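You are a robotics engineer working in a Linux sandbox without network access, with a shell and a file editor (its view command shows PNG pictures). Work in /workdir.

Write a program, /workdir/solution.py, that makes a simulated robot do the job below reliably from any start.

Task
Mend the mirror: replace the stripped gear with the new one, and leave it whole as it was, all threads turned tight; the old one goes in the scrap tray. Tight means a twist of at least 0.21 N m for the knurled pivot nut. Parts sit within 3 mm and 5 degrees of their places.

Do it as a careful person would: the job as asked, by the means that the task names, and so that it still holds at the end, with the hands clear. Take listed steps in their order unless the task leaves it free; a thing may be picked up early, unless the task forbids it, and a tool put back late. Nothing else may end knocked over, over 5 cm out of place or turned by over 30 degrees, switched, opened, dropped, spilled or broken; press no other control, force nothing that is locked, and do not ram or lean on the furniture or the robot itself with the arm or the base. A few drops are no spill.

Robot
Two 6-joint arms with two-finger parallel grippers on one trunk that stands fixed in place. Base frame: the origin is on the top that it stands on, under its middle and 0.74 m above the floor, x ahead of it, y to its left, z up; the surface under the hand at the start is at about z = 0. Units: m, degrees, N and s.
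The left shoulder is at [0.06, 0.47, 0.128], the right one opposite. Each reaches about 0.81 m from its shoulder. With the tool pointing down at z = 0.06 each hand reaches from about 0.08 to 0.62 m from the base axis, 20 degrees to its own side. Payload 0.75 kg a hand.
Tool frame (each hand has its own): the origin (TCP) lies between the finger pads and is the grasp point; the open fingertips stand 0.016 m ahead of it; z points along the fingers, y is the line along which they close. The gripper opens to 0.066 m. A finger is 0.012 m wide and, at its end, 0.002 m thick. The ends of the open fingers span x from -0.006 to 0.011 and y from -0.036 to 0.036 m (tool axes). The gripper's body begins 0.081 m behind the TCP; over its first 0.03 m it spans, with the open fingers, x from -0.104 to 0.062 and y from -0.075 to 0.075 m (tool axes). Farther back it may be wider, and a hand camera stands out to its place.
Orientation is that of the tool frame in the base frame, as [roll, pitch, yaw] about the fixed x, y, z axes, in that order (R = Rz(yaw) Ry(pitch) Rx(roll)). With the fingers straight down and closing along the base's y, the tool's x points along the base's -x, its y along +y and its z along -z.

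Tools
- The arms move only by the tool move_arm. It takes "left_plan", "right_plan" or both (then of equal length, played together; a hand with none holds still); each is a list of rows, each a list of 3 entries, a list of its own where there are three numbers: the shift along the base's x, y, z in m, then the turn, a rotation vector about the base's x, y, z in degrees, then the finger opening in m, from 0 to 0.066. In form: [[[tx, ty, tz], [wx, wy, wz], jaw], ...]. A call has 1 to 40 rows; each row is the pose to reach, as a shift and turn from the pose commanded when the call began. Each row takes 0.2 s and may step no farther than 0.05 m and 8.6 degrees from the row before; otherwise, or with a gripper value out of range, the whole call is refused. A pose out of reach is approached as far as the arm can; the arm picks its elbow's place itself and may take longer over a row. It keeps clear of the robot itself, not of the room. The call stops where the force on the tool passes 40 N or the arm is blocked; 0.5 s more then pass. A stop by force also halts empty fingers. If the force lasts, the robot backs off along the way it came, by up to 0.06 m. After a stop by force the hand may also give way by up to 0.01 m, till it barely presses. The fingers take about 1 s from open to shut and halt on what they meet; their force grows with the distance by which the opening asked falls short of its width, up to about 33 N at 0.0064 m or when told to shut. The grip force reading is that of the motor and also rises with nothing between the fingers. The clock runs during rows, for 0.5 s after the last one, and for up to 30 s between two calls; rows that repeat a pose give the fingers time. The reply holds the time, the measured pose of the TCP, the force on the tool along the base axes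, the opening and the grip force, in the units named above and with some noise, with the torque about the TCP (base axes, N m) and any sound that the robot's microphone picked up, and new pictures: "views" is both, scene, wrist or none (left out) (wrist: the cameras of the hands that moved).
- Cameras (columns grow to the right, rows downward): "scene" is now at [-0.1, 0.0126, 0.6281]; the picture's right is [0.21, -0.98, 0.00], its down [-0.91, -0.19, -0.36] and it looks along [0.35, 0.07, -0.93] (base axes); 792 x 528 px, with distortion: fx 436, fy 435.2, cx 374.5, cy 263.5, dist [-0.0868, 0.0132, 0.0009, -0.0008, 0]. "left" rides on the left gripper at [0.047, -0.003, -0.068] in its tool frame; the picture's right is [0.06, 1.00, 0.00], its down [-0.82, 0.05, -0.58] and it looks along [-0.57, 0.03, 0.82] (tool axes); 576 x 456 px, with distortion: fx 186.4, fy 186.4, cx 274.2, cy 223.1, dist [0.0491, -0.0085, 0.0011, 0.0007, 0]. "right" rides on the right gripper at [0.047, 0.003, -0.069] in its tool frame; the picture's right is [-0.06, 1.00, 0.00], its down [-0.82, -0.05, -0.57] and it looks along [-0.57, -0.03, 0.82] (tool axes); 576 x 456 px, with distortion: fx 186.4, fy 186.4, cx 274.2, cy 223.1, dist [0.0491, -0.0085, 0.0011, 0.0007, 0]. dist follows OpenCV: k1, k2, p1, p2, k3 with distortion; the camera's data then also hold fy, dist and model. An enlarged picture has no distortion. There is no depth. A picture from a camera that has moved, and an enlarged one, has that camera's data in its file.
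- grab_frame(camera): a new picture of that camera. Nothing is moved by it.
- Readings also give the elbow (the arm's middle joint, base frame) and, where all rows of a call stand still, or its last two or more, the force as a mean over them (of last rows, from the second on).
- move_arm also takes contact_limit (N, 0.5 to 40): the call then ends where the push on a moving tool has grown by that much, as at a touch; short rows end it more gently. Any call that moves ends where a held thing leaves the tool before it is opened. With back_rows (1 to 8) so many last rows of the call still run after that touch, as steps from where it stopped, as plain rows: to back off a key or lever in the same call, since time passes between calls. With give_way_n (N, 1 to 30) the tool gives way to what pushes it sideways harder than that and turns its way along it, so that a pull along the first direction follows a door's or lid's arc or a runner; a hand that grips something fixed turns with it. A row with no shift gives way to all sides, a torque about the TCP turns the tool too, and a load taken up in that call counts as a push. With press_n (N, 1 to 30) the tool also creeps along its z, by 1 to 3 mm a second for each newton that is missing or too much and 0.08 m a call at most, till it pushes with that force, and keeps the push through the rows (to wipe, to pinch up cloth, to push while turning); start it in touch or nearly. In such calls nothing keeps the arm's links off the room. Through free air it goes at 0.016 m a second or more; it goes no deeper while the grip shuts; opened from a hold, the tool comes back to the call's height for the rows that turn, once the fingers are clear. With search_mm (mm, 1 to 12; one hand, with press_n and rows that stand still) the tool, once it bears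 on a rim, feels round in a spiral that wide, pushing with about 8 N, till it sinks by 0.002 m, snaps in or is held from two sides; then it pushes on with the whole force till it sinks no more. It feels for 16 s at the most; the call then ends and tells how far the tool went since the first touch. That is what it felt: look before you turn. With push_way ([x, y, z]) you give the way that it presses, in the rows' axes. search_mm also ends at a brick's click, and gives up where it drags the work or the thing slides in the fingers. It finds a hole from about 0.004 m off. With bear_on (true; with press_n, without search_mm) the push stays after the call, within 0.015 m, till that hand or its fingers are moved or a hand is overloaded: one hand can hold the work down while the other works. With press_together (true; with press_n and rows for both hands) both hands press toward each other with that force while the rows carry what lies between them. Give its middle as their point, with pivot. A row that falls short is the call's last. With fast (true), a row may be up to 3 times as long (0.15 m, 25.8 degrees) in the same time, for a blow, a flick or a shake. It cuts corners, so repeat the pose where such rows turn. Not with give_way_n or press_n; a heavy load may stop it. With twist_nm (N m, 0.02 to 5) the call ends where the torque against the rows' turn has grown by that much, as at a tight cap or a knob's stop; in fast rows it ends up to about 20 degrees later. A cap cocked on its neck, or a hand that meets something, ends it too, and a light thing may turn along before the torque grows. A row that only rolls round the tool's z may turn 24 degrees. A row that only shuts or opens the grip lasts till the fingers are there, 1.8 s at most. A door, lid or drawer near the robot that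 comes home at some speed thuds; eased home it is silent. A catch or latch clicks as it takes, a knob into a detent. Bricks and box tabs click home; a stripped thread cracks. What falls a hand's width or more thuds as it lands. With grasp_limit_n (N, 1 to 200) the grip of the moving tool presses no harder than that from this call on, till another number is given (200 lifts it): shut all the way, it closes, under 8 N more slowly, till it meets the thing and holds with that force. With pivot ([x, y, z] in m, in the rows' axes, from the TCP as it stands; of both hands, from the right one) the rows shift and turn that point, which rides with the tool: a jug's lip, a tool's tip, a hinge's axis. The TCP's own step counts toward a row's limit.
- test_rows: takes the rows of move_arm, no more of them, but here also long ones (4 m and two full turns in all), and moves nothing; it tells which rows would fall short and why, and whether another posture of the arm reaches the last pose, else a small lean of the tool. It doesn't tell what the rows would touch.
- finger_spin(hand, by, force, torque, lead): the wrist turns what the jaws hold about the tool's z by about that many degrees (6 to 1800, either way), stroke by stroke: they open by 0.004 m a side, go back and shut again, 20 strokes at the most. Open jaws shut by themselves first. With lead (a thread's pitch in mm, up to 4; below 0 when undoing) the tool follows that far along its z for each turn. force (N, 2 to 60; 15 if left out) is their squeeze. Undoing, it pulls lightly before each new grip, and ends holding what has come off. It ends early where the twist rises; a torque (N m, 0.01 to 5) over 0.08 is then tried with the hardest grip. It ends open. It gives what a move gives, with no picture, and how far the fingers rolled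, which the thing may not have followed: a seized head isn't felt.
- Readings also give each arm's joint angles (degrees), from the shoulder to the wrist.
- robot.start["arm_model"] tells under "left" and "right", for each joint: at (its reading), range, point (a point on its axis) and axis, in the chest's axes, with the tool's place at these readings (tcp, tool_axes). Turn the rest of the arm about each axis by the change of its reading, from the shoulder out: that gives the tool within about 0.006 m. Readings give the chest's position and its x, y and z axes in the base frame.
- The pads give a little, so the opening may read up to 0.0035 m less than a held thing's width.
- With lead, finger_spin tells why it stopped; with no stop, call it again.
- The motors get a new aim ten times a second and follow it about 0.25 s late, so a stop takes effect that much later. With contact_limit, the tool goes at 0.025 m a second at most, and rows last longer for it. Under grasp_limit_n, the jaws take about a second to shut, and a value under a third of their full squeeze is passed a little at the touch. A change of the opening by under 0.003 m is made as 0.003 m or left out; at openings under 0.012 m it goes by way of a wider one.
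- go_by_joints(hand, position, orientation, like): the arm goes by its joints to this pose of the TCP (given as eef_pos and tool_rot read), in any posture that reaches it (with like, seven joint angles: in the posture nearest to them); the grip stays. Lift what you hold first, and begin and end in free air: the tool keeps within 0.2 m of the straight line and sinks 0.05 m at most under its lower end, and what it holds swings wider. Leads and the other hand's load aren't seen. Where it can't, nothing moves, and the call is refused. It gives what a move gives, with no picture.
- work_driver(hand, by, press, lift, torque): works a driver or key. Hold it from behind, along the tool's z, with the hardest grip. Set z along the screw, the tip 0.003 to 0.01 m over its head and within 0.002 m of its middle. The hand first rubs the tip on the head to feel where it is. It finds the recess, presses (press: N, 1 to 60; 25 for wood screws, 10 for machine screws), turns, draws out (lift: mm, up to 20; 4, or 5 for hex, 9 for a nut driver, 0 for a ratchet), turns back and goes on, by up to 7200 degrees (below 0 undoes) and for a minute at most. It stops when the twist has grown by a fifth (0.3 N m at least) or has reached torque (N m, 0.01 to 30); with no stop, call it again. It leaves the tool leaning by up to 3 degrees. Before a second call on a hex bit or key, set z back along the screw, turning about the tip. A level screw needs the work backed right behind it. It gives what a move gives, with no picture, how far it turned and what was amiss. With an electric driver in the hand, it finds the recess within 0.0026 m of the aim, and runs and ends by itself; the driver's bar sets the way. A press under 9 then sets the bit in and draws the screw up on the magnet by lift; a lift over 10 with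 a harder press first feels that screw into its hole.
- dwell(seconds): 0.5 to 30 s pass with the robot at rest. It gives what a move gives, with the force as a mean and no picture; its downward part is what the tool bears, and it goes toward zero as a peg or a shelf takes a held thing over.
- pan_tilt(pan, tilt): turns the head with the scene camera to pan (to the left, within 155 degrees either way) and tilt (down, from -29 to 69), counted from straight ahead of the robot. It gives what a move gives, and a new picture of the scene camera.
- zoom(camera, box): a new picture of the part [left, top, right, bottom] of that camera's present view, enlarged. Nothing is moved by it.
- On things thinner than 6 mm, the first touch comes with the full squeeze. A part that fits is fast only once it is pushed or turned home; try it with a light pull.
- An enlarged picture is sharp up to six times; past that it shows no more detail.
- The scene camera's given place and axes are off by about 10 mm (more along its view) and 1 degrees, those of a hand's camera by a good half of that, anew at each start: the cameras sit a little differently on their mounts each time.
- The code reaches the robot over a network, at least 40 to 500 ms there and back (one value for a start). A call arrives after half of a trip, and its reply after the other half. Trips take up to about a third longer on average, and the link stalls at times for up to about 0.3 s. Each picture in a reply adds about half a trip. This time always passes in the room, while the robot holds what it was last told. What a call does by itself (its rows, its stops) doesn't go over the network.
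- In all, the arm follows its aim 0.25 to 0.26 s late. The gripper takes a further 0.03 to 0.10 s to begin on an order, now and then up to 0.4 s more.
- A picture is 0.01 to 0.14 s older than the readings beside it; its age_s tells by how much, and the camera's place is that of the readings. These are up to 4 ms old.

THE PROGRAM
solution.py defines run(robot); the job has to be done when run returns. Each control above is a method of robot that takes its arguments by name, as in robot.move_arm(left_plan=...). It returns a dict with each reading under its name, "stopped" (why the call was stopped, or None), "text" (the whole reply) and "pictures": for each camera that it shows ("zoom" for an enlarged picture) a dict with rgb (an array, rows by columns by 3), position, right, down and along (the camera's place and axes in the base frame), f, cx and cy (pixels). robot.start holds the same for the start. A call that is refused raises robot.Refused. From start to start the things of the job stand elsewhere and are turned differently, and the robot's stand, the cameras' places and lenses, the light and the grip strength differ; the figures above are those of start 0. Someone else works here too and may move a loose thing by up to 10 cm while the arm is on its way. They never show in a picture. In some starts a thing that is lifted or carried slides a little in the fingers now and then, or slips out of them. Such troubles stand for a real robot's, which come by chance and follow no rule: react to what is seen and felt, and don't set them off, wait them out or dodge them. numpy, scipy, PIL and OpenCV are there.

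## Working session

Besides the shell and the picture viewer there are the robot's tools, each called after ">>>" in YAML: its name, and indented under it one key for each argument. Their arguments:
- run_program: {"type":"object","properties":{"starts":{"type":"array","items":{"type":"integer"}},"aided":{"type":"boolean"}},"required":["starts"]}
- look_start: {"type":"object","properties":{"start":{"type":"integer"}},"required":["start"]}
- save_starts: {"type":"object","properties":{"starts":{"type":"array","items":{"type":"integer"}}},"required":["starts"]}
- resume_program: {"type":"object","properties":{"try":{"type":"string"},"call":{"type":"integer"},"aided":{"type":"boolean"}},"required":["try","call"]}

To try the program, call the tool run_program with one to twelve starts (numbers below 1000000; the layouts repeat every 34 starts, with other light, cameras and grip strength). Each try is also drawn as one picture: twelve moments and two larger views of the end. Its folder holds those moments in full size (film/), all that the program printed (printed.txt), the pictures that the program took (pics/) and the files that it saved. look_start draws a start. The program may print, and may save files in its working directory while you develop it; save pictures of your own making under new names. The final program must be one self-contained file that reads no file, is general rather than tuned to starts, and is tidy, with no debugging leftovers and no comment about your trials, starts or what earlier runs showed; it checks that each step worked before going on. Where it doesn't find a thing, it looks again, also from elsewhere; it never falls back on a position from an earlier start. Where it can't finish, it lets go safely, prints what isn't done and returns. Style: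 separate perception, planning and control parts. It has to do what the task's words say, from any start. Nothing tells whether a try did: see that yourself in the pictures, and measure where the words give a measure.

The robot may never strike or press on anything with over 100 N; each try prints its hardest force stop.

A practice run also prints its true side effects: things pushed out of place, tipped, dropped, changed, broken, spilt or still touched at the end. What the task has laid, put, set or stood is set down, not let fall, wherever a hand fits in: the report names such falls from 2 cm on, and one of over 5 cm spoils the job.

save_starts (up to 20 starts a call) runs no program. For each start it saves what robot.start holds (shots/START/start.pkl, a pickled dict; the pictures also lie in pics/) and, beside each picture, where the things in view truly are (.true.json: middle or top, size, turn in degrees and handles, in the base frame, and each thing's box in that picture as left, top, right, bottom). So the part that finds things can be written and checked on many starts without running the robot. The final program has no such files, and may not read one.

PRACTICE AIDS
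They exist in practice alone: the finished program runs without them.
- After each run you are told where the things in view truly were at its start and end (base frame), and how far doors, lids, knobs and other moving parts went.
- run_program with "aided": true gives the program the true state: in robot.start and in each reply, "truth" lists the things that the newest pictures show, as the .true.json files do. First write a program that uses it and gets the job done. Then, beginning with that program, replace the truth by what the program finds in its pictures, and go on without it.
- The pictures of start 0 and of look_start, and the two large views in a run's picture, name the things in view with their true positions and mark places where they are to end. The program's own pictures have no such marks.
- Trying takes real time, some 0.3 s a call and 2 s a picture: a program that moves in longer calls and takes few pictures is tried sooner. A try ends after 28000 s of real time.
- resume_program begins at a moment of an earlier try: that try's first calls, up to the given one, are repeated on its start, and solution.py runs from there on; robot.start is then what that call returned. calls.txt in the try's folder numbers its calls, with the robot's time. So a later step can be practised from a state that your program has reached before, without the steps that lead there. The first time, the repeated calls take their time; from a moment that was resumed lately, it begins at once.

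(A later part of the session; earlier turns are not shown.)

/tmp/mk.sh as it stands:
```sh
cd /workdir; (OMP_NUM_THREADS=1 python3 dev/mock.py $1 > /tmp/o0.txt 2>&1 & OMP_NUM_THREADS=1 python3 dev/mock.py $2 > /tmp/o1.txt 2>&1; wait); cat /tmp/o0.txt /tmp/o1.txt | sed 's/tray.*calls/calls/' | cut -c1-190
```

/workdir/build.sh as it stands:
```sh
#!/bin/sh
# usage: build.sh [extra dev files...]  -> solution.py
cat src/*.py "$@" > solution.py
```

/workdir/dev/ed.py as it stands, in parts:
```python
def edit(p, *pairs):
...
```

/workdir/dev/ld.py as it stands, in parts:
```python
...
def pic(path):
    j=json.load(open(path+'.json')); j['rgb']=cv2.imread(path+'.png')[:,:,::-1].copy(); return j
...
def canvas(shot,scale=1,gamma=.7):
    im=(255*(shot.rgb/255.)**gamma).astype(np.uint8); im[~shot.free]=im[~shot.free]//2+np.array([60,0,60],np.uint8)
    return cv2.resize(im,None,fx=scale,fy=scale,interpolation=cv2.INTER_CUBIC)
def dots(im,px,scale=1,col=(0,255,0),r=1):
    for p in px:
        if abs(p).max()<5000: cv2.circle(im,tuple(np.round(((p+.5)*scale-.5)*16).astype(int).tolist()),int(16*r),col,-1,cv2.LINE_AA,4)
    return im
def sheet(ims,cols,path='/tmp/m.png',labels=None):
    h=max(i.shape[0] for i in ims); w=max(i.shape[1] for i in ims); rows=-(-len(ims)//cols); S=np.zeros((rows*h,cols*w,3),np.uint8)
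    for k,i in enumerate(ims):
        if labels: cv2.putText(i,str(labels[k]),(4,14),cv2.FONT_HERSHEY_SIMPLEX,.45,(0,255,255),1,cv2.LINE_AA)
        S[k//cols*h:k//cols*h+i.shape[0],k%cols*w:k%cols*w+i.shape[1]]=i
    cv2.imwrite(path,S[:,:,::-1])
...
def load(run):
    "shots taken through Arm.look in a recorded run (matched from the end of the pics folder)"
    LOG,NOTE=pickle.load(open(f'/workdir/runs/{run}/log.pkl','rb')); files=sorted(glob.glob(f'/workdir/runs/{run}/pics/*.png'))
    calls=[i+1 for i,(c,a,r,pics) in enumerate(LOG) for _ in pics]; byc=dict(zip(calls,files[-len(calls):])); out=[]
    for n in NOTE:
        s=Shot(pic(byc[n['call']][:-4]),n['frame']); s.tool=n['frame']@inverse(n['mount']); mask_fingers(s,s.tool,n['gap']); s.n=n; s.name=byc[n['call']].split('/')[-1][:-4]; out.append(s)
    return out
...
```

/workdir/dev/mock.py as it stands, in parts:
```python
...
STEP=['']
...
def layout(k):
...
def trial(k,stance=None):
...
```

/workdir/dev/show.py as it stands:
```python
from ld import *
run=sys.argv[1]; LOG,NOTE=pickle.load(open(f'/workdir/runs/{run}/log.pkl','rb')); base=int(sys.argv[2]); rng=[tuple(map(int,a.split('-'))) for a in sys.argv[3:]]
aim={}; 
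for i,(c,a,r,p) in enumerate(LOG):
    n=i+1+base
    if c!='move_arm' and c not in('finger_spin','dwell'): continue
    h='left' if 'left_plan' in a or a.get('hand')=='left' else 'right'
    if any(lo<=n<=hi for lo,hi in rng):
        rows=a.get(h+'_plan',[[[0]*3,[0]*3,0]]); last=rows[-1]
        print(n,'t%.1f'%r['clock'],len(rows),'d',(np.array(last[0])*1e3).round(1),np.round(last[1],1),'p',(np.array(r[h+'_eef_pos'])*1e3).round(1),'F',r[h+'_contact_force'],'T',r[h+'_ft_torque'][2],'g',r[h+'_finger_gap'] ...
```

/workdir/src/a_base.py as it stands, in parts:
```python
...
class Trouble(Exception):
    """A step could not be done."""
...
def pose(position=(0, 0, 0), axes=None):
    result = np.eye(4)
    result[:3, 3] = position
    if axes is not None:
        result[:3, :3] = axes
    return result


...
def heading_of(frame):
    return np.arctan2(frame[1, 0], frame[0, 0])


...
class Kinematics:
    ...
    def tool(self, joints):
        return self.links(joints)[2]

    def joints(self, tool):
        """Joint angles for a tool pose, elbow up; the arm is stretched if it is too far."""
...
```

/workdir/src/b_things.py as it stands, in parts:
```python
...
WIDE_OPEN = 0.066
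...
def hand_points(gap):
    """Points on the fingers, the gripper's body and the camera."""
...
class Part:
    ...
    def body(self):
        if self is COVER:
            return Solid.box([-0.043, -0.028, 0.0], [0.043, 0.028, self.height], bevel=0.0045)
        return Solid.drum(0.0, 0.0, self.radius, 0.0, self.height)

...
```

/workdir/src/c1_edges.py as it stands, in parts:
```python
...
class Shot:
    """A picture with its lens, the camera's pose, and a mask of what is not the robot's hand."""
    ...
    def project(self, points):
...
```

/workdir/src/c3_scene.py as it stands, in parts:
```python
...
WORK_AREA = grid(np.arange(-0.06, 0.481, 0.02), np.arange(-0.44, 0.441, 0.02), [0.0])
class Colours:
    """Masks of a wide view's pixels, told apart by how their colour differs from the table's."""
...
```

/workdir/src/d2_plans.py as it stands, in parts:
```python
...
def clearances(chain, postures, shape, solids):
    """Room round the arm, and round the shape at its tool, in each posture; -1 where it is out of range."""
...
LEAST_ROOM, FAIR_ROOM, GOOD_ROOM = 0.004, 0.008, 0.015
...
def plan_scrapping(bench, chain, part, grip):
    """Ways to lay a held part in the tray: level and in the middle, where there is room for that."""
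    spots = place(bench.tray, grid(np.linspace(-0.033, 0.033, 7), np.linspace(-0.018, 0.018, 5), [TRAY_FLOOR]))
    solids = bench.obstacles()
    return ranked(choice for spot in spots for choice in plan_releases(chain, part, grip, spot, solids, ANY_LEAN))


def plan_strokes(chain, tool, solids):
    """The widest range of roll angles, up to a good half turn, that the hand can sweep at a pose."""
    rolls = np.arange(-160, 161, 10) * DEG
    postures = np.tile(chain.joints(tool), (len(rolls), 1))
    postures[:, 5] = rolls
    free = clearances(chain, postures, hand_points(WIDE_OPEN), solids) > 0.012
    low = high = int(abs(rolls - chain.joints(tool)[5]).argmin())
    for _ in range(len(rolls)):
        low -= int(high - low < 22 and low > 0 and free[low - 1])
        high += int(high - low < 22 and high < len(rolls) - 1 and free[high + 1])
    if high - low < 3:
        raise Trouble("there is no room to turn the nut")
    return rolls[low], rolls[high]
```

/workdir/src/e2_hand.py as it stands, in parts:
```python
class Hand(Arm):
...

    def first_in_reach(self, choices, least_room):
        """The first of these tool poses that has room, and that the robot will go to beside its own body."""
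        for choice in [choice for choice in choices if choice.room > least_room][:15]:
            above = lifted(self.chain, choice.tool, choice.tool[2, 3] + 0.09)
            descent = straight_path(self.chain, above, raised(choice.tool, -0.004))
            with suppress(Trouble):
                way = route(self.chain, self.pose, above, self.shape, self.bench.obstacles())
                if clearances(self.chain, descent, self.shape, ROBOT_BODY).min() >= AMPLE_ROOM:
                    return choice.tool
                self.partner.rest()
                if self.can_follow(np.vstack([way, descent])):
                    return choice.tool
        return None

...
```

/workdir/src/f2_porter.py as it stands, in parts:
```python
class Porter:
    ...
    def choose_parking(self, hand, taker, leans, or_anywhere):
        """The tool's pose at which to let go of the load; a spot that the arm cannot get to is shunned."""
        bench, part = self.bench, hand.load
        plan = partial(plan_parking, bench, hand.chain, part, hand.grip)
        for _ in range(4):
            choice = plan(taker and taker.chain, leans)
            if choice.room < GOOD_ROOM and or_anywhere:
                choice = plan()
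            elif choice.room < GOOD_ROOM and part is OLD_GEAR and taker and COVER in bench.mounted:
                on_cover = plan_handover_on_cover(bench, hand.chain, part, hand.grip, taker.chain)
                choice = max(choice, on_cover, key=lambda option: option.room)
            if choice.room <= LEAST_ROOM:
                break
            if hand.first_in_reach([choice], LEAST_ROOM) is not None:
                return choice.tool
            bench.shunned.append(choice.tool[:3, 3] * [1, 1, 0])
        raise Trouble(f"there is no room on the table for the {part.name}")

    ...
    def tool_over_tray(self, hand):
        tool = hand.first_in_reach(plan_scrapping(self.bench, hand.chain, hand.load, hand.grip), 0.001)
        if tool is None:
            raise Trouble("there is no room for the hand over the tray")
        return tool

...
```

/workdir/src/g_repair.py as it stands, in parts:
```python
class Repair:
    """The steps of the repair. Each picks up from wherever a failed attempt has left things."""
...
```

```bash
cd /workdir && python3 - <<'EOF'
exec(open('dev/ed.py').read())
edit('src/e2_hand.py',
('''    def first_in_reach(self, choices, least_room):
        """The first of these tool poses that has room, and that the robot will go to beside its own body."""''',
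'''    def first_in_reach(self, choices, least_room, approach=0.09):
        """The first of these tool poses that has room, and that the robot will go to beside its own body."""'''),
('choice.tool[2, 3] + 0.09)','choice.tool[2, 3] + approach)'))
edit('src/f2_porter.py',
('hand.first_in_reach([choice], LEAST_ROOM)','hand.first_in_reach([choice], LEAST_ROOM, 0.04)'),
('hand.first_in_reach(plan_scrapping(self.bench, hand.chain, hand.load, hand.grip), 0.001)','hand.first_in_reach(plan_scrapping(self.bench, hand.chain, hand.load, hand.grip), 0.001)'))
edit('src/d2_plans.py',
(('    free = clearances(chain, postures, hand_points(WIDE_OPEN), solids) > 0.012',None),
'''    room = clearances(chain, postures, hand_points(WIDE_OPEN), solids)
    for free in (room > 0.012, room > LEAST_ROOM):
        low = high = int(abs(rolls - chain.joints(tool)[5]).argmin())
        for _ in range(len(rolls)):
            low -= int(high - low < 22 and low > 0 and free[low - 1])
            high += int(high - low < 22 and high < len(rolls) - 1 and free[high + 1])
        if high - low >= 5:
            return rolls[low], rolls[high]
    raise Trouble("there is no room to turn the nut")
'''))
EOF
sh /tmp/mk.sh "117 140" "134"; cat /tmp/o1.txt | cut -c150-600
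```

```text
117 OK  [0.12 0.2 ] calls 180 rows 1078 room -0 put on the new gea stroke 220 risk 18.8 edge 45 66s 
140 OK  [0.12 0.  ] calls 166 rows 998 room -0 put on the new gea stroke 70 risk 1.7 edge 65 44s 
134 BAD [0.14 0.25] calls 124 rows 714 room -0 put on the new gea stroke 220 risk 7.0 edge 45 109s ['take off the stripped gear: there is no clear way for the arm', 'put on the thrust ring: 
he stripped gear: there is no clear way for the arm', 'put on the thrust ring: there is no room on the table for the thrust ring']
```

```bash
cd /workdir && cat > /tmp/t7.py <<'EOF'
import sys; sys.argv=['x']
src=open('/workdir/dev/mock.py').read().split("if __name__")[0]; exec(src)
_route=route; N=[0]
def route(chain,start,goal,shape,solids,lowest):
    try: return _route(chain,start,goal,shape,solids,lowest)
    except Trouble:
        N[0]+=1
        if N[0]<6: print(STEP[0],'no way',chain.shoulder[1],start[:3,3],goal[:3,3],np.degrees(chain.joints(goal)).round(0),'room',clearances(chain,[chain.joints(start),chain.joints(goal)],shape,solids), sys._getframe(2).f_code.co_name,sys._getframe(3).f_code.co_name,file=sys.stderr)
        raise
Repair.ATTEMPTS=2
m,tray,gear,board=layout(134); print(m[:2,3],tray[:2,3],gear[:2,3],board[:2,3],np.degrees(heading_of(board)))
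job=trial(134); b=job.bench
print({p.name:f[:2,3] for p,f in b.lying.items()},[(h.name,h.load and h.load.name,h.pose[:3,3]) for h in job.hands],b.shunned)
EOF
python3 /tmp/t7.py 2>&1| cut -c1-450
```

```text
take off the stripped gear no way 0.47 [ 0.2019 -0.0805  0.044 ] [0.135 0.25  0.18 ] [-71. -23. 122.   0.  81.  19.] room [0.0051 0.03  ] travel view_drive
put on the thrust ring no way 0.47 [ 0.2075 -0.078   0.0414] [0.0123 0.16   0.0564] [-115.    9.  119.   29.   69.   50.] room [0.0218 0.03  ] first_in_reach choose_parking
[0.135 0.25 ] [ 0.1193 -0.1785] [0.0183 0.1377] [0.2825 0.2264] 14.745929816853776
134 BAD [0.14 0.25] tray [ 0.43 -0.02] gear [ 0.11 -0.12] calls 112 rows 696 room -0 put on the new gea stroke 220 risk 7.0 edge 45 61s ['take off the stripped gear: there is no clear way for the arm', 'put on the thrust ring: there is no room on the table for the thrust ring']
{'drive cover': array([0.  , 0.28]), 'pivot nut': array([ 0.28, -0.02]), 'pivot spring': array([-0.04,  0.16]), 'stripped gear': array([ 0.2795, -0.0981]), 'thrust ring': array([0.22, 0.  ])} [('left', None, array([0.26 , 0.47 , 0.268])), ('right', None, array([ 0.26 , -0.47 ,  0.268]))] [array([ 0.2 , -0.08,  0.  ]), array([0.0123, 0.16  , 0.    ])]
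```

```bash
cd /workdir && ./build.sh dev/rec.py && rm -rf /tmp/src_032 && cp -r src /tmp/src_032
```

```text
(no output)
```

>>> run_program:
  starts: [77,103,104,105,106,109,110,111,115,117,120,80]

```text
start 77: the program ran to its end; ended at 1076 s after 602 calls; force stops 0; side effects: dm worn on the floor; dm worn was dropped, not set down; picture: runs/032_start77/film.png
truly, at the start (base frame, m): new gear middle [0.202, 0.24, 0.008], turned -84.0 degrees; drive cover middle [0.135, 0.085, 0.101], turned -90.0 degrees; scrap top [0.077, -0.231, 0.004], turned -97.0 degrees; leaflet middle [0.368, 0.119, 0.133], turned -89.0 degrees; parts box middle [0.635, -0.43, 0.035], turned -85.0 degrees
truly, at the end (base frame, m): knurled pivot nut middle [0.135, 0.1, 0.124], turned 101.0 degrees; drive cover middle [0.135, 0.085, 0.101], turned 90.0 degrees; stripped gear middle [-0.099, -0.201, -0.732], turned -110.0 degrees; scrap top [0.077, -0.231, 0.004], turned -97.0 degrees; scrap tray middle [0.077, -0.231, 0.014], turned -97.0 degrees; parts box middle [0.635, -0.43, 0.035], turned -85.0 degrees
take off the drive cover [33] TROUBLE the drive cover slipped from the fingers
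put on the new gear [210] TROUBLE the new gear slipped from the fingers
put on the drive cover [468] TROUBLE the drive cover is not where it was
lay the stripped gear in the scrap tray [569] TROUBLE the stripped gear found no flat place to stand on
lay the stripped gear in the scrap tray [588] TROUBLE there is no clear way for the arm
lay the stripped gear in the scrap tray [590] TROUBLE there is no clear way for the arm
lay the stripped gear in the scrap tray [592] TROUBLE there is no clear way for the arm
lay the stripped gear in the scrap tray [594] TROUBLE there is no clear way for the arm
lay the stripped gear in the scrap tray [596] TROUBLE there is no clear way for the arm
lay the stripped gear in the scrap tray [598] TROUBLE there is no clear way for the arm
lay the stripped gear in the scrap tray [600] TROUBLE there is no clear way for the arm
Stopped: there is no clear way for the arm. Not done: lay the stripped gear in the scrap tray; clear the hands.

start 103: the program ran to its end; ended at 902 s after 523 calls; force stops 0; side effects: none; picture: runs/032_start103/film.png
truly, at the start (base frame, m): new gear middle [0.274, 0.071, 0.008], turned -25.0 degrees; drive cover middle [0.135, 0.085, 0.101], turned -90.0 degrees; scrap top [0.121, -0.213, 0.004], turned -113.0 degrees; leaflet middle [0.509, 0.172, 0.133], turned -74.0 degrees; scrap tray middle [0.121, -0.213, 0.014], turned -113.0 degrees
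truly, at the end (base frame, m): new gear middle [0.135, 0.1, 0.076], turned -50.0 degrees; drive cover middle [0.135, 0.085, 0.101], turned -90.0 degrees; stripped gear middle [0.123, -0.226, 0.012], turned -172.0 degrees; scrap top [0.121, -0.213, 0.004], turned -113.0 degrees; scrap tray middle [0.121, -0.213, 0.014], turned -113.0 degrees; leaflet middle [0.509, 0.172, 0.133], turned -74.0 degrees; parts box middle [0.635, -0.43, 0.035], turned -85.0 degrees
The mirror is mended, and the stripped gear lies in the scrap tray.

start 104: the program ran to its end; ended at 941 s after 615 calls; force stops 0; side effects: none; picture: runs/032_start104/film.png
truly, at the start (base frame, m): new gear middle [0.051, 0.201, 0.008], turned 133.0 degrees; drive cover middle [0.135, -0.015, 0.101], turned -90.0 degrees; scrap top [0.245, -0.322, 0.004], turned -58.0 degrees; leaflet middle [0.36, 0.06, 0.133], turned -75.0 degrees; scrap tray middle [0.245, -0.322, 0.014], turned -58.0 degrees
truly, at the end (base frame, m): new gear middle [0.135, 0.0, 0.076], turned 163.0 degrees; thrust ring middle [0.135, -0.001, 0.088], turned -92.0 degrees; pivot spring middle [0.136, 0.0, 0.105], turned -48.0 degrees; knurled pivot nut middle [0.135, 0.0, 0.124], turned 135.0 degrees; drive cover middle [0.135, -0.015, 0.101], turned -90.0 degrees; stripped gear middle [0.241, -0.324, 0.012], turned -126.0 degrees; scrap top [0.245, -0.322, 0.004], turned -58.0 degrees; scrap tray middle [0.245, -0.322, 0.014], turned -58.0 degrees; parts box middle [0.635, -0.53, 0.035], turned -85.0 degrees
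put on the thrust ring [243] TROUBLE the thrust ring slipped from the fingers
put on the drive cover [524] TROUBLE the drive cover does not go down the post
put on the drive cover [528] TROUBLE the drive cover sits askew in the fingers
The mirror is mended, and the stripped gear lies in the scrap tray.

start 105: the program ran to its end; ended at 705 s after 496 calls; force stops 0; side effects: none; picture: runs/032_start105/film.png
truly, at the start (base frame, m): new gear middle [0.193, 0.251, 0.008], turned 107.0 degrees; drive cover middle [0.135, 0.085, 0.101], turned -90.0 degrees; scrap top [0.256, -0.154, 0.004], turned -88.0 degrees; leaflet middle [0.516, -0.022, 0.133], turned -74.0 degrees; parts box middle [0.635, -0.43, 0.035], turned -85.0 degrees
truly, at the end (base frame, m): new gear middle [0.135, 0.1, 0.076], turned 115.0 degrees; thrust ring middle [0.135, 0.1, 0.088], turned -90.0 degrees; pivot spring middle [0.135, 0.099, 0.105], turned -108.0 degrees; drive cover middle [0.135, 0.085, 0.101], turned -90.0 degrees; stripped gear middle [0.262, -0.15, 0.012], turned -19.0 degrees; scrap top [0.256, -0.154, 0.004], turned -88.0 degrees; scrap tray middle [0.256, -0.154, 0.014], turned -88.0 degrees; parts box middle [0.635, -0.43, 0.035], turned -85.0 degrees
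put on the pivot spring [287] TROUBLE the pivot spring is not where it was
The mirror is mended, and the stripped gear lies in the scrap tray.

start 106: the program ran to its end; ended at 742 s after 510 calls; force stops 0; side effects: none; picture: runs/032_start106/film.png
truly, at the start (base frame, m): new gear middle [0.036, 0.257, 0.008], turned -169.0 degrees; drive cover middle [0.135, 0.085, 0.101], turned -90.0 degrees; scrap top [0.042, -0.235, 0.004], turned -127.0 degrees; parts box middle [0.635, -0.43, 0.035], turned -85.0 degrees
truly, at the end (base frame, m): drive cover middle [0.135, 0.085, 0.101], turned -90.0 degrees; stripped gear middle [0.051, -0.243, 0.012], turned 85.0 degrees; scrap top [0.042, -0.235, 0.004], turned -127.0 degrees; scrap tray middle [0.042, -0.235, 0.014], turned -127.0 degrees; parts box middle [0.635, -0.43, 0.035], turned -85.0 degrees
The mirror is mended, and the stripped gear lies in the scrap tray.

start 109: the program ran to its end; ended at 802 s after 510 calls; force stops 0; side effects: none; picture: runs/032_start109/film.png
truly, at the start (base frame, m): new gear middle [0.022, 0.25, 0.008], turned 7.0 degrees; drive cover middle [0.135, 0.085, 0.101], turned -90.0 degrees; scrap top [0.008, -0.208, 0.004], turned -93.0 degrees; leaflet middle [0.451, 0.155, 0.133], turned -102.0 degrees; parts box middle [0.635, -0.43, 0.035], turned -85.0 degrees
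truly, at the end (base frame, m): drive cover middle [0.135, 0.085, 0.101], turned -90.0 degrees; stripped gear middle [0.01, -0.207, 0.012], turned -20.0 degrees; scrap top [0.008, -0.208, 0.004], turned -93.0 degrees; leaflet middle [0.451, 0.155, 0.133], turned -102.0 degrees; parts box middle [0.635, -0.43, 0.035], turned -85.0 degrees; scrap tray middle [0.008, -0.208, 0.014], turned -93.0 degrees
put on the pivot nut [319] TROUBLE the pivot nut sits askew in the fingers
The mirror is mended, and the stripped gear lies in the scrap tray.

start 110: the program ran to its end; ended at 711 s after 493 calls; force stops 0; side effects: none; picture: runs/032_start110/film.png
truly, at the start (base frame, m): new gear middle [0.046, 0.266, 0.008], turned 71.0 degrees; drive cover middle [0.135, 0.085, 0.101], turned -90.0 degrees; scrap top [0.254, -0.197, 0.004], turned -125.0 degrees; leaflet middle [0.365, 0.161, 0.133], turned -71.0 degrees; scrap tray middle [0.254, -0.197, 0.014], turned -125.0 degrees; parts box middle [0.635, -0.43, 0.035], turned -85.0 degrees
truly, at the end (base frame, m): knurled pivot nut middle [0.135, 0.1, 0.124], turned 60.0 degrees; drive cover middle [0.135, 0.085, 0.101], turned -90.0 degrees; stripped gear middle [0.252, -0.196, 0.012], turned 178.0 degrees; scrap top [0.254, -0.197, 0.004], turned -125.0 degrees; leaflet middle [0.365, 0.161, 0.133], turned -71.0 degrees; scrap tray middle [0.254, -0.197, 0.014], turned -125.0 degrees; parts box middle [0.635, -0.43, 0.035], turned -85.0 degrees
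put on the pivot nut [326] TROUBLE the pivot nut is not where it was
The mirror is mended, and the stripped gear lies in the scrap tray.

start 111: the program ran to its end; ended at 784 s after 540 calls; force stops 0; side effects: none; picture: runs/032_start111/film.png
truly, at the start (base frame, m): new gear middle [0.202, 0.24, 0.008], turned -84.0 degrees; drive cover middle [0.135, 0.085, 0.101], turned -90.0 degrees; scrap top [0.077, -0.231, 0.004], turned -97.0 degrees; leaflet middle [0.368, 0.119, 0.133], turned -89.0 degrees; parts box middle [0.635, -0.43, 0.035], turned -85.0 degrees
truly, at the end (base frame, m): new gear middle [0.135, 0.1, 0.076], turned -48.0 degrees; drive cover middle [0.135, 0.085, 0.101], turned -90.0 degrees; stripped gear middle [0.074, -0.251, 0.012], turned -129.0 degrees; scrap top [0.077, -0.231, 0.004], turned -97.0 degrees; scrap tray middle [0.077, -0.231, 0.014], turned -97.0 degrees; leaflet middle [0.368, 0.119, 0.133], turned -89.0 degrees; parts box middle [0.635, -0.43, 0.035], turned -85.0 degrees
The mirror is mended, and the stripped gear lies in the scrap tray.

start 115: the program ran to its end; ended at 769 s after 529 calls; force stops 0; side effects: none; picture: runs/032_start115/film.png
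truly, at the start (base frame, m): new gear middle [0.072, 0.251, 0.008], turned -59.0 degrees; drive cover middle [0.135, 0.085, 0.101], turned -90.0 degrees; scrap top [0.127, -0.229, 0.004], turned -115.0 degrees; leaflet middle [0.43, 0.05, 0.133], turned -73.0 degrees; scrap tray middle [0.127, -0.229, 0.014], turned -115.0 degrees; parts box middle [0.635, -0.43, 0.035], turned -85.0 degrees
truly, at the end (base frame, m): drive cover middle [0.135, 0.085, 0.101], turned -90.0 degrees; stripped gear middle [0.129, -0.257, 0.012], turned -170.0 degrees; scrap top [0.127, -0.228, 0.004], turned -115.0 degrees; scrap tray middle [0.127, -0.228, 0.014], turned -115.0 degrees
put on the drive cover [445] TROUBLE the drive cover sits askew in the fingers
The mirror is mended, and the stripped gear lies in the scrap tray.

start 117: the program ran to its end; ended at 799 s after 543 calls; force stops 0; side effects: none; picture: runs/032_start117/film.png
truly, at the start (base frame, m): new gear middle [0.201, 0.241, 0.008], turned 35.0 degrees; drive cover middle [0.135, -0.015, 0.101], turned -90.0 degrees; scrap top [0.068, -0.271, 0.004], turned -107.0 degrees; leaflet middle [0.428, -0.083, 0.133], turned -74.0 degrees; scrap tray middle [0.068, -0.271, 0.014], turned -107.0 degrees
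truly, at the end (base frame, m): new gear middle [0.135, 0.0, 0.076], turned 11.0 degrees; drive cover middle [0.135, -0.015, 0.101], turned -90.0 degrees; stripped gear middle [0.044, -0.289, 0.012], turned -22.0 degrees; scrap top [0.068, -0.271, 0.004], turned -107.0 degrees; scrap tray middle [0.068, -0.271, 0.014], turned -107.0 degrees; parts box middle [0.635, -0.53, 0.035], turned -85.0 degrees
The mirror is mended, and the stripped gear lies in the scrap tray.

start 120: the program ran to its end; ended at 820 s after 559 calls; force stops 0; side effects: none; picture: runs/032_start120/film.png
truly, at the start (base frame, m): new gear middle [0.18, 0.366, 0.008], turned -35.0 degrees; drive cover middle [0.135, 0.085, 0.101], turned -90.0 degrees; scrap top [0.061, -0.199, 0.004], turned -108.0 degrees; leaflet middle [0.357, 0.126, 0.133], turned -83.0 degrees; parts box middle [0.635, -0.43, 0.035], turned -85.0 degrees
truly, at the end (base frame, m): drive cover middle [0.135, 0.085, 0.101], turned -90.0 degrees; stripped gear middle [0.054, -0.207, 0.012], turned 11.0 degrees; scrap top [0.061, -0.199, 0.004], turned -108.0 degrees; leaflet middle [0.357, 0.126, 0.133], turned -83.0 degrees; scrap tray middle [0.061, -0.199, 0.014], turned -108.0 degrees
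lay the stripped gear in the scrap tray [497] TROUBLE the stripped gear is not where it was
The mirror is mended, and the stripped gear lies in the scrap tray.

start 80: the program ran to its end; ended at 800 s after 491 calls; force stops 0; side effects: none; picture: runs/032_start80/film.png
truly, at the start (base frame, m): new gear middle [0.046, 0.147, 0.008], turned -4.0 degrees; drive cover middle [0.135, 0.185, 0.101], turned -90.0 degrees; scrap top [0.141, -0.206, 0.004], turned -101.0 degrees; leaflet middle [0.467, 0.255, 0.133], turned -75.0 degrees; scrap tray middle [0.141, -0.206, 0.014], turned -101.0 degrees
truly, at the end (base frame, m): drive cover middle [0.135, 0.185, 0.101], turned -90.0 degrees; stripped gear middle [0.141, -0.211, 0.012], turned -50.0 degrees; scrap top [0.142, -0.206, 0.004], turned -101.0 degrees; leaflet middle [0.467, 0.255, 0.133], turned -75.0 degrees; scrap tray middle [0.142, -0.206, 0.014], turned -101.0 degrees
The mirror is mended, and the stripped gear lies in the scrap tray.
```

```bash
cd /workdir; grep -n "" runs/032_start77/notes.txt | sed -n '/lay the stripped/,$p' | grep -v feel | cut -c1-170 | head -60; python3 dev/show.py 032_start77 0 545-590 | cut -c1-200
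```

```text
302:== lay the stripped gear in the scrap tray call 540 t 942.0
303:[542] find stripped gear 0.69/144 [ 0.  -0.  14.9] deg [0.1 1.5 1.5] mm
304:[544] find stripped gear 0.76/144 [-0. -0.  0.] deg [ 0.1 -0.9  0.1] mm
305:[549] load stripped gear 0.71/126 [-0.   0.7 -0.1] deg [-0.3  0.1 -0.3] mm
306:[550] spot tray 0.9703
307:[552] load stripped gear 0.79/126 [ 0. -0.  0.] deg [-0. -0.  0.] mm
323:[569] rest stripped gear -0.0230
324:[569] TROUBLE the stripped gear found no flat place to stand on
325:[572] spot tray 0.9703
326:[574] load stripped gear 0.79/126 [ 0.  -0.2  0.1] deg [-0.1 -0.   0. ] mm
336:[585] rest stripped gear -0.0077
337:[587] SOUND thud
338:[588] TROUBLE there is no clear way for the arm
339:[590] TROUBLE there is no clear way for the arm
340:[592] TROUBLE there is no clear way for the arm
341:[594] TROUBLE there is no clear way for the arm
342:[596] TROUBLE there is no clear way for the arm
343:[598] TROUBLE there is no clear way for the arm
344:[600] TROUBLE there is no clear way for the arm
545 t965.7 3 d [-0.2 -0.9 -0.4] [ 0.1 -0.  -0. ] p [-59.3 123.5  43.8] F [-0.3, -2.6, 0.6] T 0.01 g 0.0585 0.0 roll -2.7  
546 t967.5 5 d [  0.6   0.2 -22.3] [ 0.1 -0.   0.1] p [-57.9 124.8  21.6] F [-0.4, -0.4, -0.2] T -0.05 g 0.0585 0.1 roll -3.0  
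547 t969.4 1 d [0. 0. 0.] [0. 0. 0.] p [-58.  124.7  21.7] F [-1.0, 0.2, -0.3] T -0.04 g 0.039 32.7 roll -3.0 {'grasp_limit_n': 200} 
548 t971.7 7 d [ 0.1  0.2 25.3] [0.  0.  0.1] p [-58.4 124.8  45.5] F [-0.8, -5.6, -0.6] T 0.04 g 0.039 33.0 roll -3.0  
551 t988.9 15 d [ -57.8 -233.8   28. ] [-15.4   3.3  54.2] p [-116.1 -109.1   68.8] F [0.8, 2.3, 0.1] T 0.0 g 0.039 32.8 roll 56.3  
553 t991.1 4 d [ -0.1  -0.7 -19.8] [ 0.2 -0.1 -0.1] p [-116.9 -110.2   49. ] F [2.1, 5.8, -1.8] T -0.03 g 0.039 32.6 roll 56.7  
554 t992.5 3 d [  0.4   0.  -10.9] [ 0.1 -0.1  0. ] p [-116.4 -109.9   38.1] F [-1.5, -3.8, 1.7] T 0.05 g 0.039 33.6 roll 57.3  
555 t993.6 1 d [ 2.   0.5 -4.1] [ 0.2 -0.1 -0. ] p [-115.8 -109.2   34.1] F [-3.9, -9.1, 1.5] T 0.02 g 0.039 32.8 roll 57.3  
556 t994.6 1 d [-2.4 -1.7 -4.3] [-0.1  0.1 -0.2] p [-116.3 -110.2   34.1] F [2.8, 6.8, 2.7] T 0.02 g 0.039 33.0 roll 57.3  
557 t995.6 1 d [ 1.6  2.8 -6.9] [ 0.7 -0.4 -0. ] p [-115.8 -109.8   30.6] F [-1.3, -2.6, 2.9] T 0.01 g 0.039 32.3 roll 57.4  
558 t996.8 1 d [-2.4 -2.   1.9] [-0.5  0.2 -0.1] p [-116.2 -110.5   27.5] F [1.2, -1.2, 1.6] T 0.0 g 0.039 32.8 roll 57.4  
559 t997.8 1 d [ 3.   1.5 -5.1] [0.6 0.1 0.4] p [-115.8 -110.    26.7] F [0.6, 0.8, 2.5] T -0.02 g 0.039 33.0 roll 57.3  
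560 t998.8 1 d [-2.1  1.  -4.2] [-0.1 -0.2 -0.3] p [-115.3 -109.1   21.2] F [-0.8, -3.5, 3.0] T 0.13 g 0.039 32.2 roll 57.6  
561 t999.8 1 d [-0.7 -2.   1.8] [-0.4  0.1 -0. ] p [-116.3 -108.6   19.5] F [5.7, 15.2, -0.3] T -0.03 g 0.039 32.8 roll 57.5  
562 t1000.8 1 d [ 3.1 -0.5 -4.5] [0.  0.  0.3] p [-116.7 -110.5   18.3] F [-1.0, -3.0, 2.7] T 0.06 g 0.039 32.9 roll 58.0  
563 t1001.9 1 d [-2.5  2.  -2.7] [ 0.3 -0.2 -0.3] p [-116.7 -110.3   17.6] F [0.8, 3.7, 4.0] T -0.01 g 0.039 33.3 roll 57.6  
564 t1002.9 1 d [ 1.1  0.2 -4.6] [0.1 0.2 0.2] p [-117.7 -108.6   13.9] F [-1.5, -2.8, 3.6] T 0.04 g 0.039 33.1 roll 57.7  
565 t1003.9 1 d [ 0.3 -3.7  2. ] [-0.7  0.3  0.1] p [-118.2 -109.2   11.5] F [2.7, 9.0, 2.1] T 0.04 g 0.039 32.7 roll 58.0  
566 t1005.0 1 d [ 1.   0.9 -2.6] [ 0.3 -0.3 -0.1] p [-118.6 -109.6   10.7] F [2.6, 10.4, 2.4] T -0.02 g 0.039 32.7 roll 58.1  
567 t1006.1 1 d [ 0.3  1.  -4.6] [ 0.2 -0.1 -0. ] p [-120.  -109.1    7.4] F [-0.8, 3.5, 3.2] T 0.0 g 0.039 32.8 roll 58.4  
568 t1007.2 1 d [-0.8 -0.9 -0.5] [-0.1  0.2 -0. ] p [-120.8 -109.1    5.8] F [4.1, 14.9, 2.1] T -0.06 g 0.039 33.0 roll 58.4  
569 t1008.4 2 d [ 1.1  2.  -6.6] [ 0.3 -0.2 -0. ] p [-122.3 -108.6    2.2] F [-1.6, 0.2, 6.1] T 0.09 g 0.039 32.7 roll 58.6  
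571 t1013.0 14 d [  1.7   1.6 117.4] [-0.2 -0.2  0.1] p [-121.7 -108.2  110.4] F [2.3, 5.4, -5.1] T -0.04 g 0.039 32.7 roll 54.1  
573 t1025.6 4 d [  5.1  -2.4 -49.8] [ 0.2 -0.2  0.4] p [-115.6 -111.5   68.3] F [-0.4, -1.9, 1.0] T 0.0 g 0.039 33.0 roll 56.1  
575 t1027.8 4 d [ -0.3   0.4 -19.6] [0.4 0.1 0.1] p [-116.  -109.5   49.9] F [0.5, -0.3, 1.4] T 0.04 g 0.039 33.2 roll 56.7  
576 t1029.2 3 d [ -0.2  -0.3 -11.4] [ 0.1 -0.   0. ] p [-116.5 -110.6   38.2] F [-1.3, -1.7, 1.3] T 0.03 g 0.039 32.6 roll 56.9  
577 t1030.3 1 d [0.7 0.4 2.3] [-0.4  0.   0.1] p [-115.4 -109.5   34.5] F [-5.5, -14.9, 0.0] T 0.07 g 0.039 33.5 roll 57.5  
578 t1031.3 1 d [-0.2  0.9 -8.9] [ 0.6 -0.1 -0.2] p [-115.5 -109.5   32.5] F [-3.6, -9.2, 2.3] T 0.06 g 0.039 32.8 roll 57.2  
579 t1032.3 1 d [-0.8 -0.9 -4.7] [0.2 0.1 0.4] p [-115.6 -109.2   30.6] F [6.8, 16.3, -0.8] T -0.05 g 0.039 33.6 roll 57.5  
580 t1033.6 1 d [ 1.   1.7 -6.6] [ 0.4 -0.4 -0.4] p [-115.7 -108.    24.9] F [5.9, 15.1, 0.0] T -0.02 g 0.039 32.9 roll 57.3  
581 t1034.6 1 d [-0.7 -3.2  2.2] [-0.8  0.2  0.2] p [-115.9 -108.9   24.4] F [4.7, 11.1, -0.3] T 0.06 g 0.039 32.6 roll 57.4  
582 t1035.6 1 d [ 0.7  3.2 -7.1] [ 0.8 -0.2 -0.1] p [-115.9 -109.    22.2] F [-2.0, -3.9, 2.9] T 0.03 g 0.039 33.3 roll 57.5  
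583 t1036.6 1 d [-0.2 -1.8 -0.1] [-0.4  0.   0.1] p [-116.3 -108.4   19.3] F [5.8, 14.2, 0.9] T -0.03 g 0.039 33.2 roll 57.5  
584 t1037.7 1 d [ 1.5 -0.5 -2.5] [0.  0.  0.1] p [-116.7 -110.6   19.7] F [-1.2, -3.3, 4.0] T 0.06 g 0.039 32.4 roll 58.0  
585 t1038.7 1 d [-0.3  2.  -4.9] [ 0.5  0.1 -0.2] p [-116.8 -109.8   17.5] F [-2.8, -4.9, 6.0] T 0.08 g 0.039 33.1 roll 58.1  
586 t1039.7 1 d [-2.6 -1.9 10.1] [-1.1  0.3  0. ] p [-117.5 -109.5   17.1] F [0.5, 0.3, -0.6] T -0.07 g 0.039 33.2 roll 58.0  
587 t1040.9 1 d [0. 0. 0.] [0. 0. 0.] p [-120.8 -109.    17.7] F [-2.1, -2.7, 0.1] T -0.02 g 0.0489 0.0 roll 57.9  
588 t1043.1 7 d [-3.6  1.3 30.3] [-0.1  0.1 -0.4] p [-120.1 -108.3   41.4] F [-0.1, -3.6, -2.7] T -0.04 g 0.0492 0.1 roll 57.1  
590 t1049.3 11 d [ 1.4  1.8 78. ] [-0.1 -0.1  0.1] p [-119.8 -108.4  122.2] F [5.2, 12.2, -4.1] T -0.05 g 0.0492 0.1 roll 54.0  
```

View /workdir/runs/032_start77/film.png

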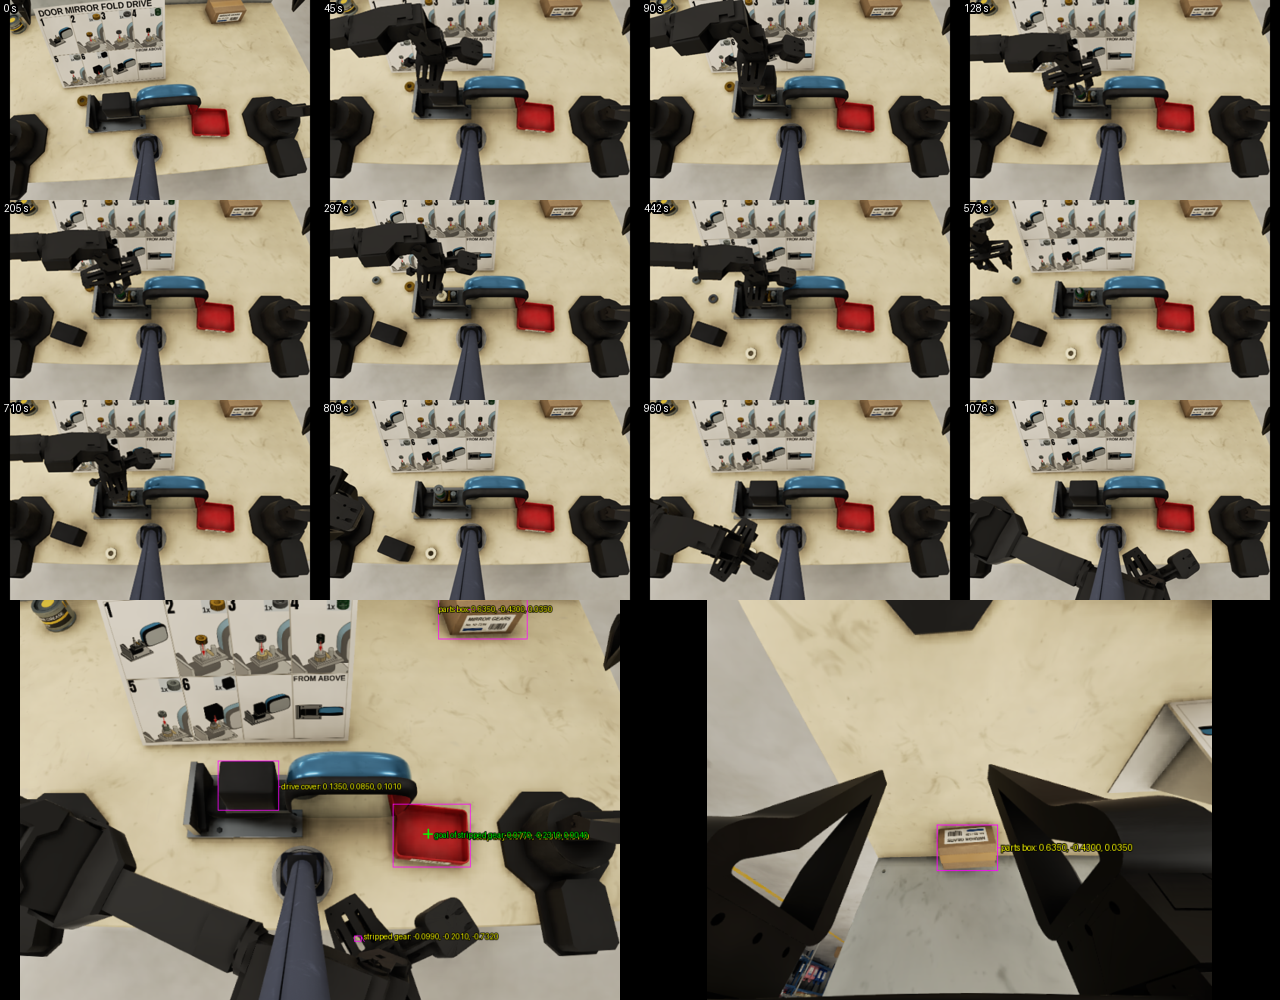

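```bash
cd /workdir && cat > /tmp/t6.py <<'EOF'
exec(open('/workdir/dev/ld.py').read())
ims=[];L=[]
for run in sys.argv[1:]:
    LOG,NOTE=pickle.load(open(f'runs/{run}/log.pkl','rb')); files=sorted(glob.glob(f'/workdir/runs/{run}/pics/*.png'))
    calls=[i+1 for i,(c,a,r,pics) in enumerate(LOG) for _ in pics]; byc=dict(zip(calls,files[-len(calls):]))
    c=[i+1 for i,l in enumerate(LOG) if l[0]=='pan_tilt'][-1]
    st=pickle.load(open(f'runs/{run}/states.pkl','rb')); d=pickle.loads(st[max(st)])
    s=Shot(pic(byc[c][:-4])); im=canvas(s,1,1.0); t=Colours(s).table; im[~t]=im[~t]//2
    for v,col in((1,(0,255,0)),(0,(0,0,255)),(-1,(255,0,0))): dots(im,s.project(WORK_AREA[d['table']==v]),1,col,2)
    ims.append(cv2.resize(im,None,fx=.7,fy=.7,interpolation=cv2.INTER_AREA)); L.append(run)
sheet(ims,3,labels=L)
EOF
python3 /tmp/t6.py 032_start77 032_start103 032_start104 032_start105 032_start106 032_start109 032_start110 032_start111 032_start115 032_start117 032_start120 032_start80
```

```text
(no output)
```

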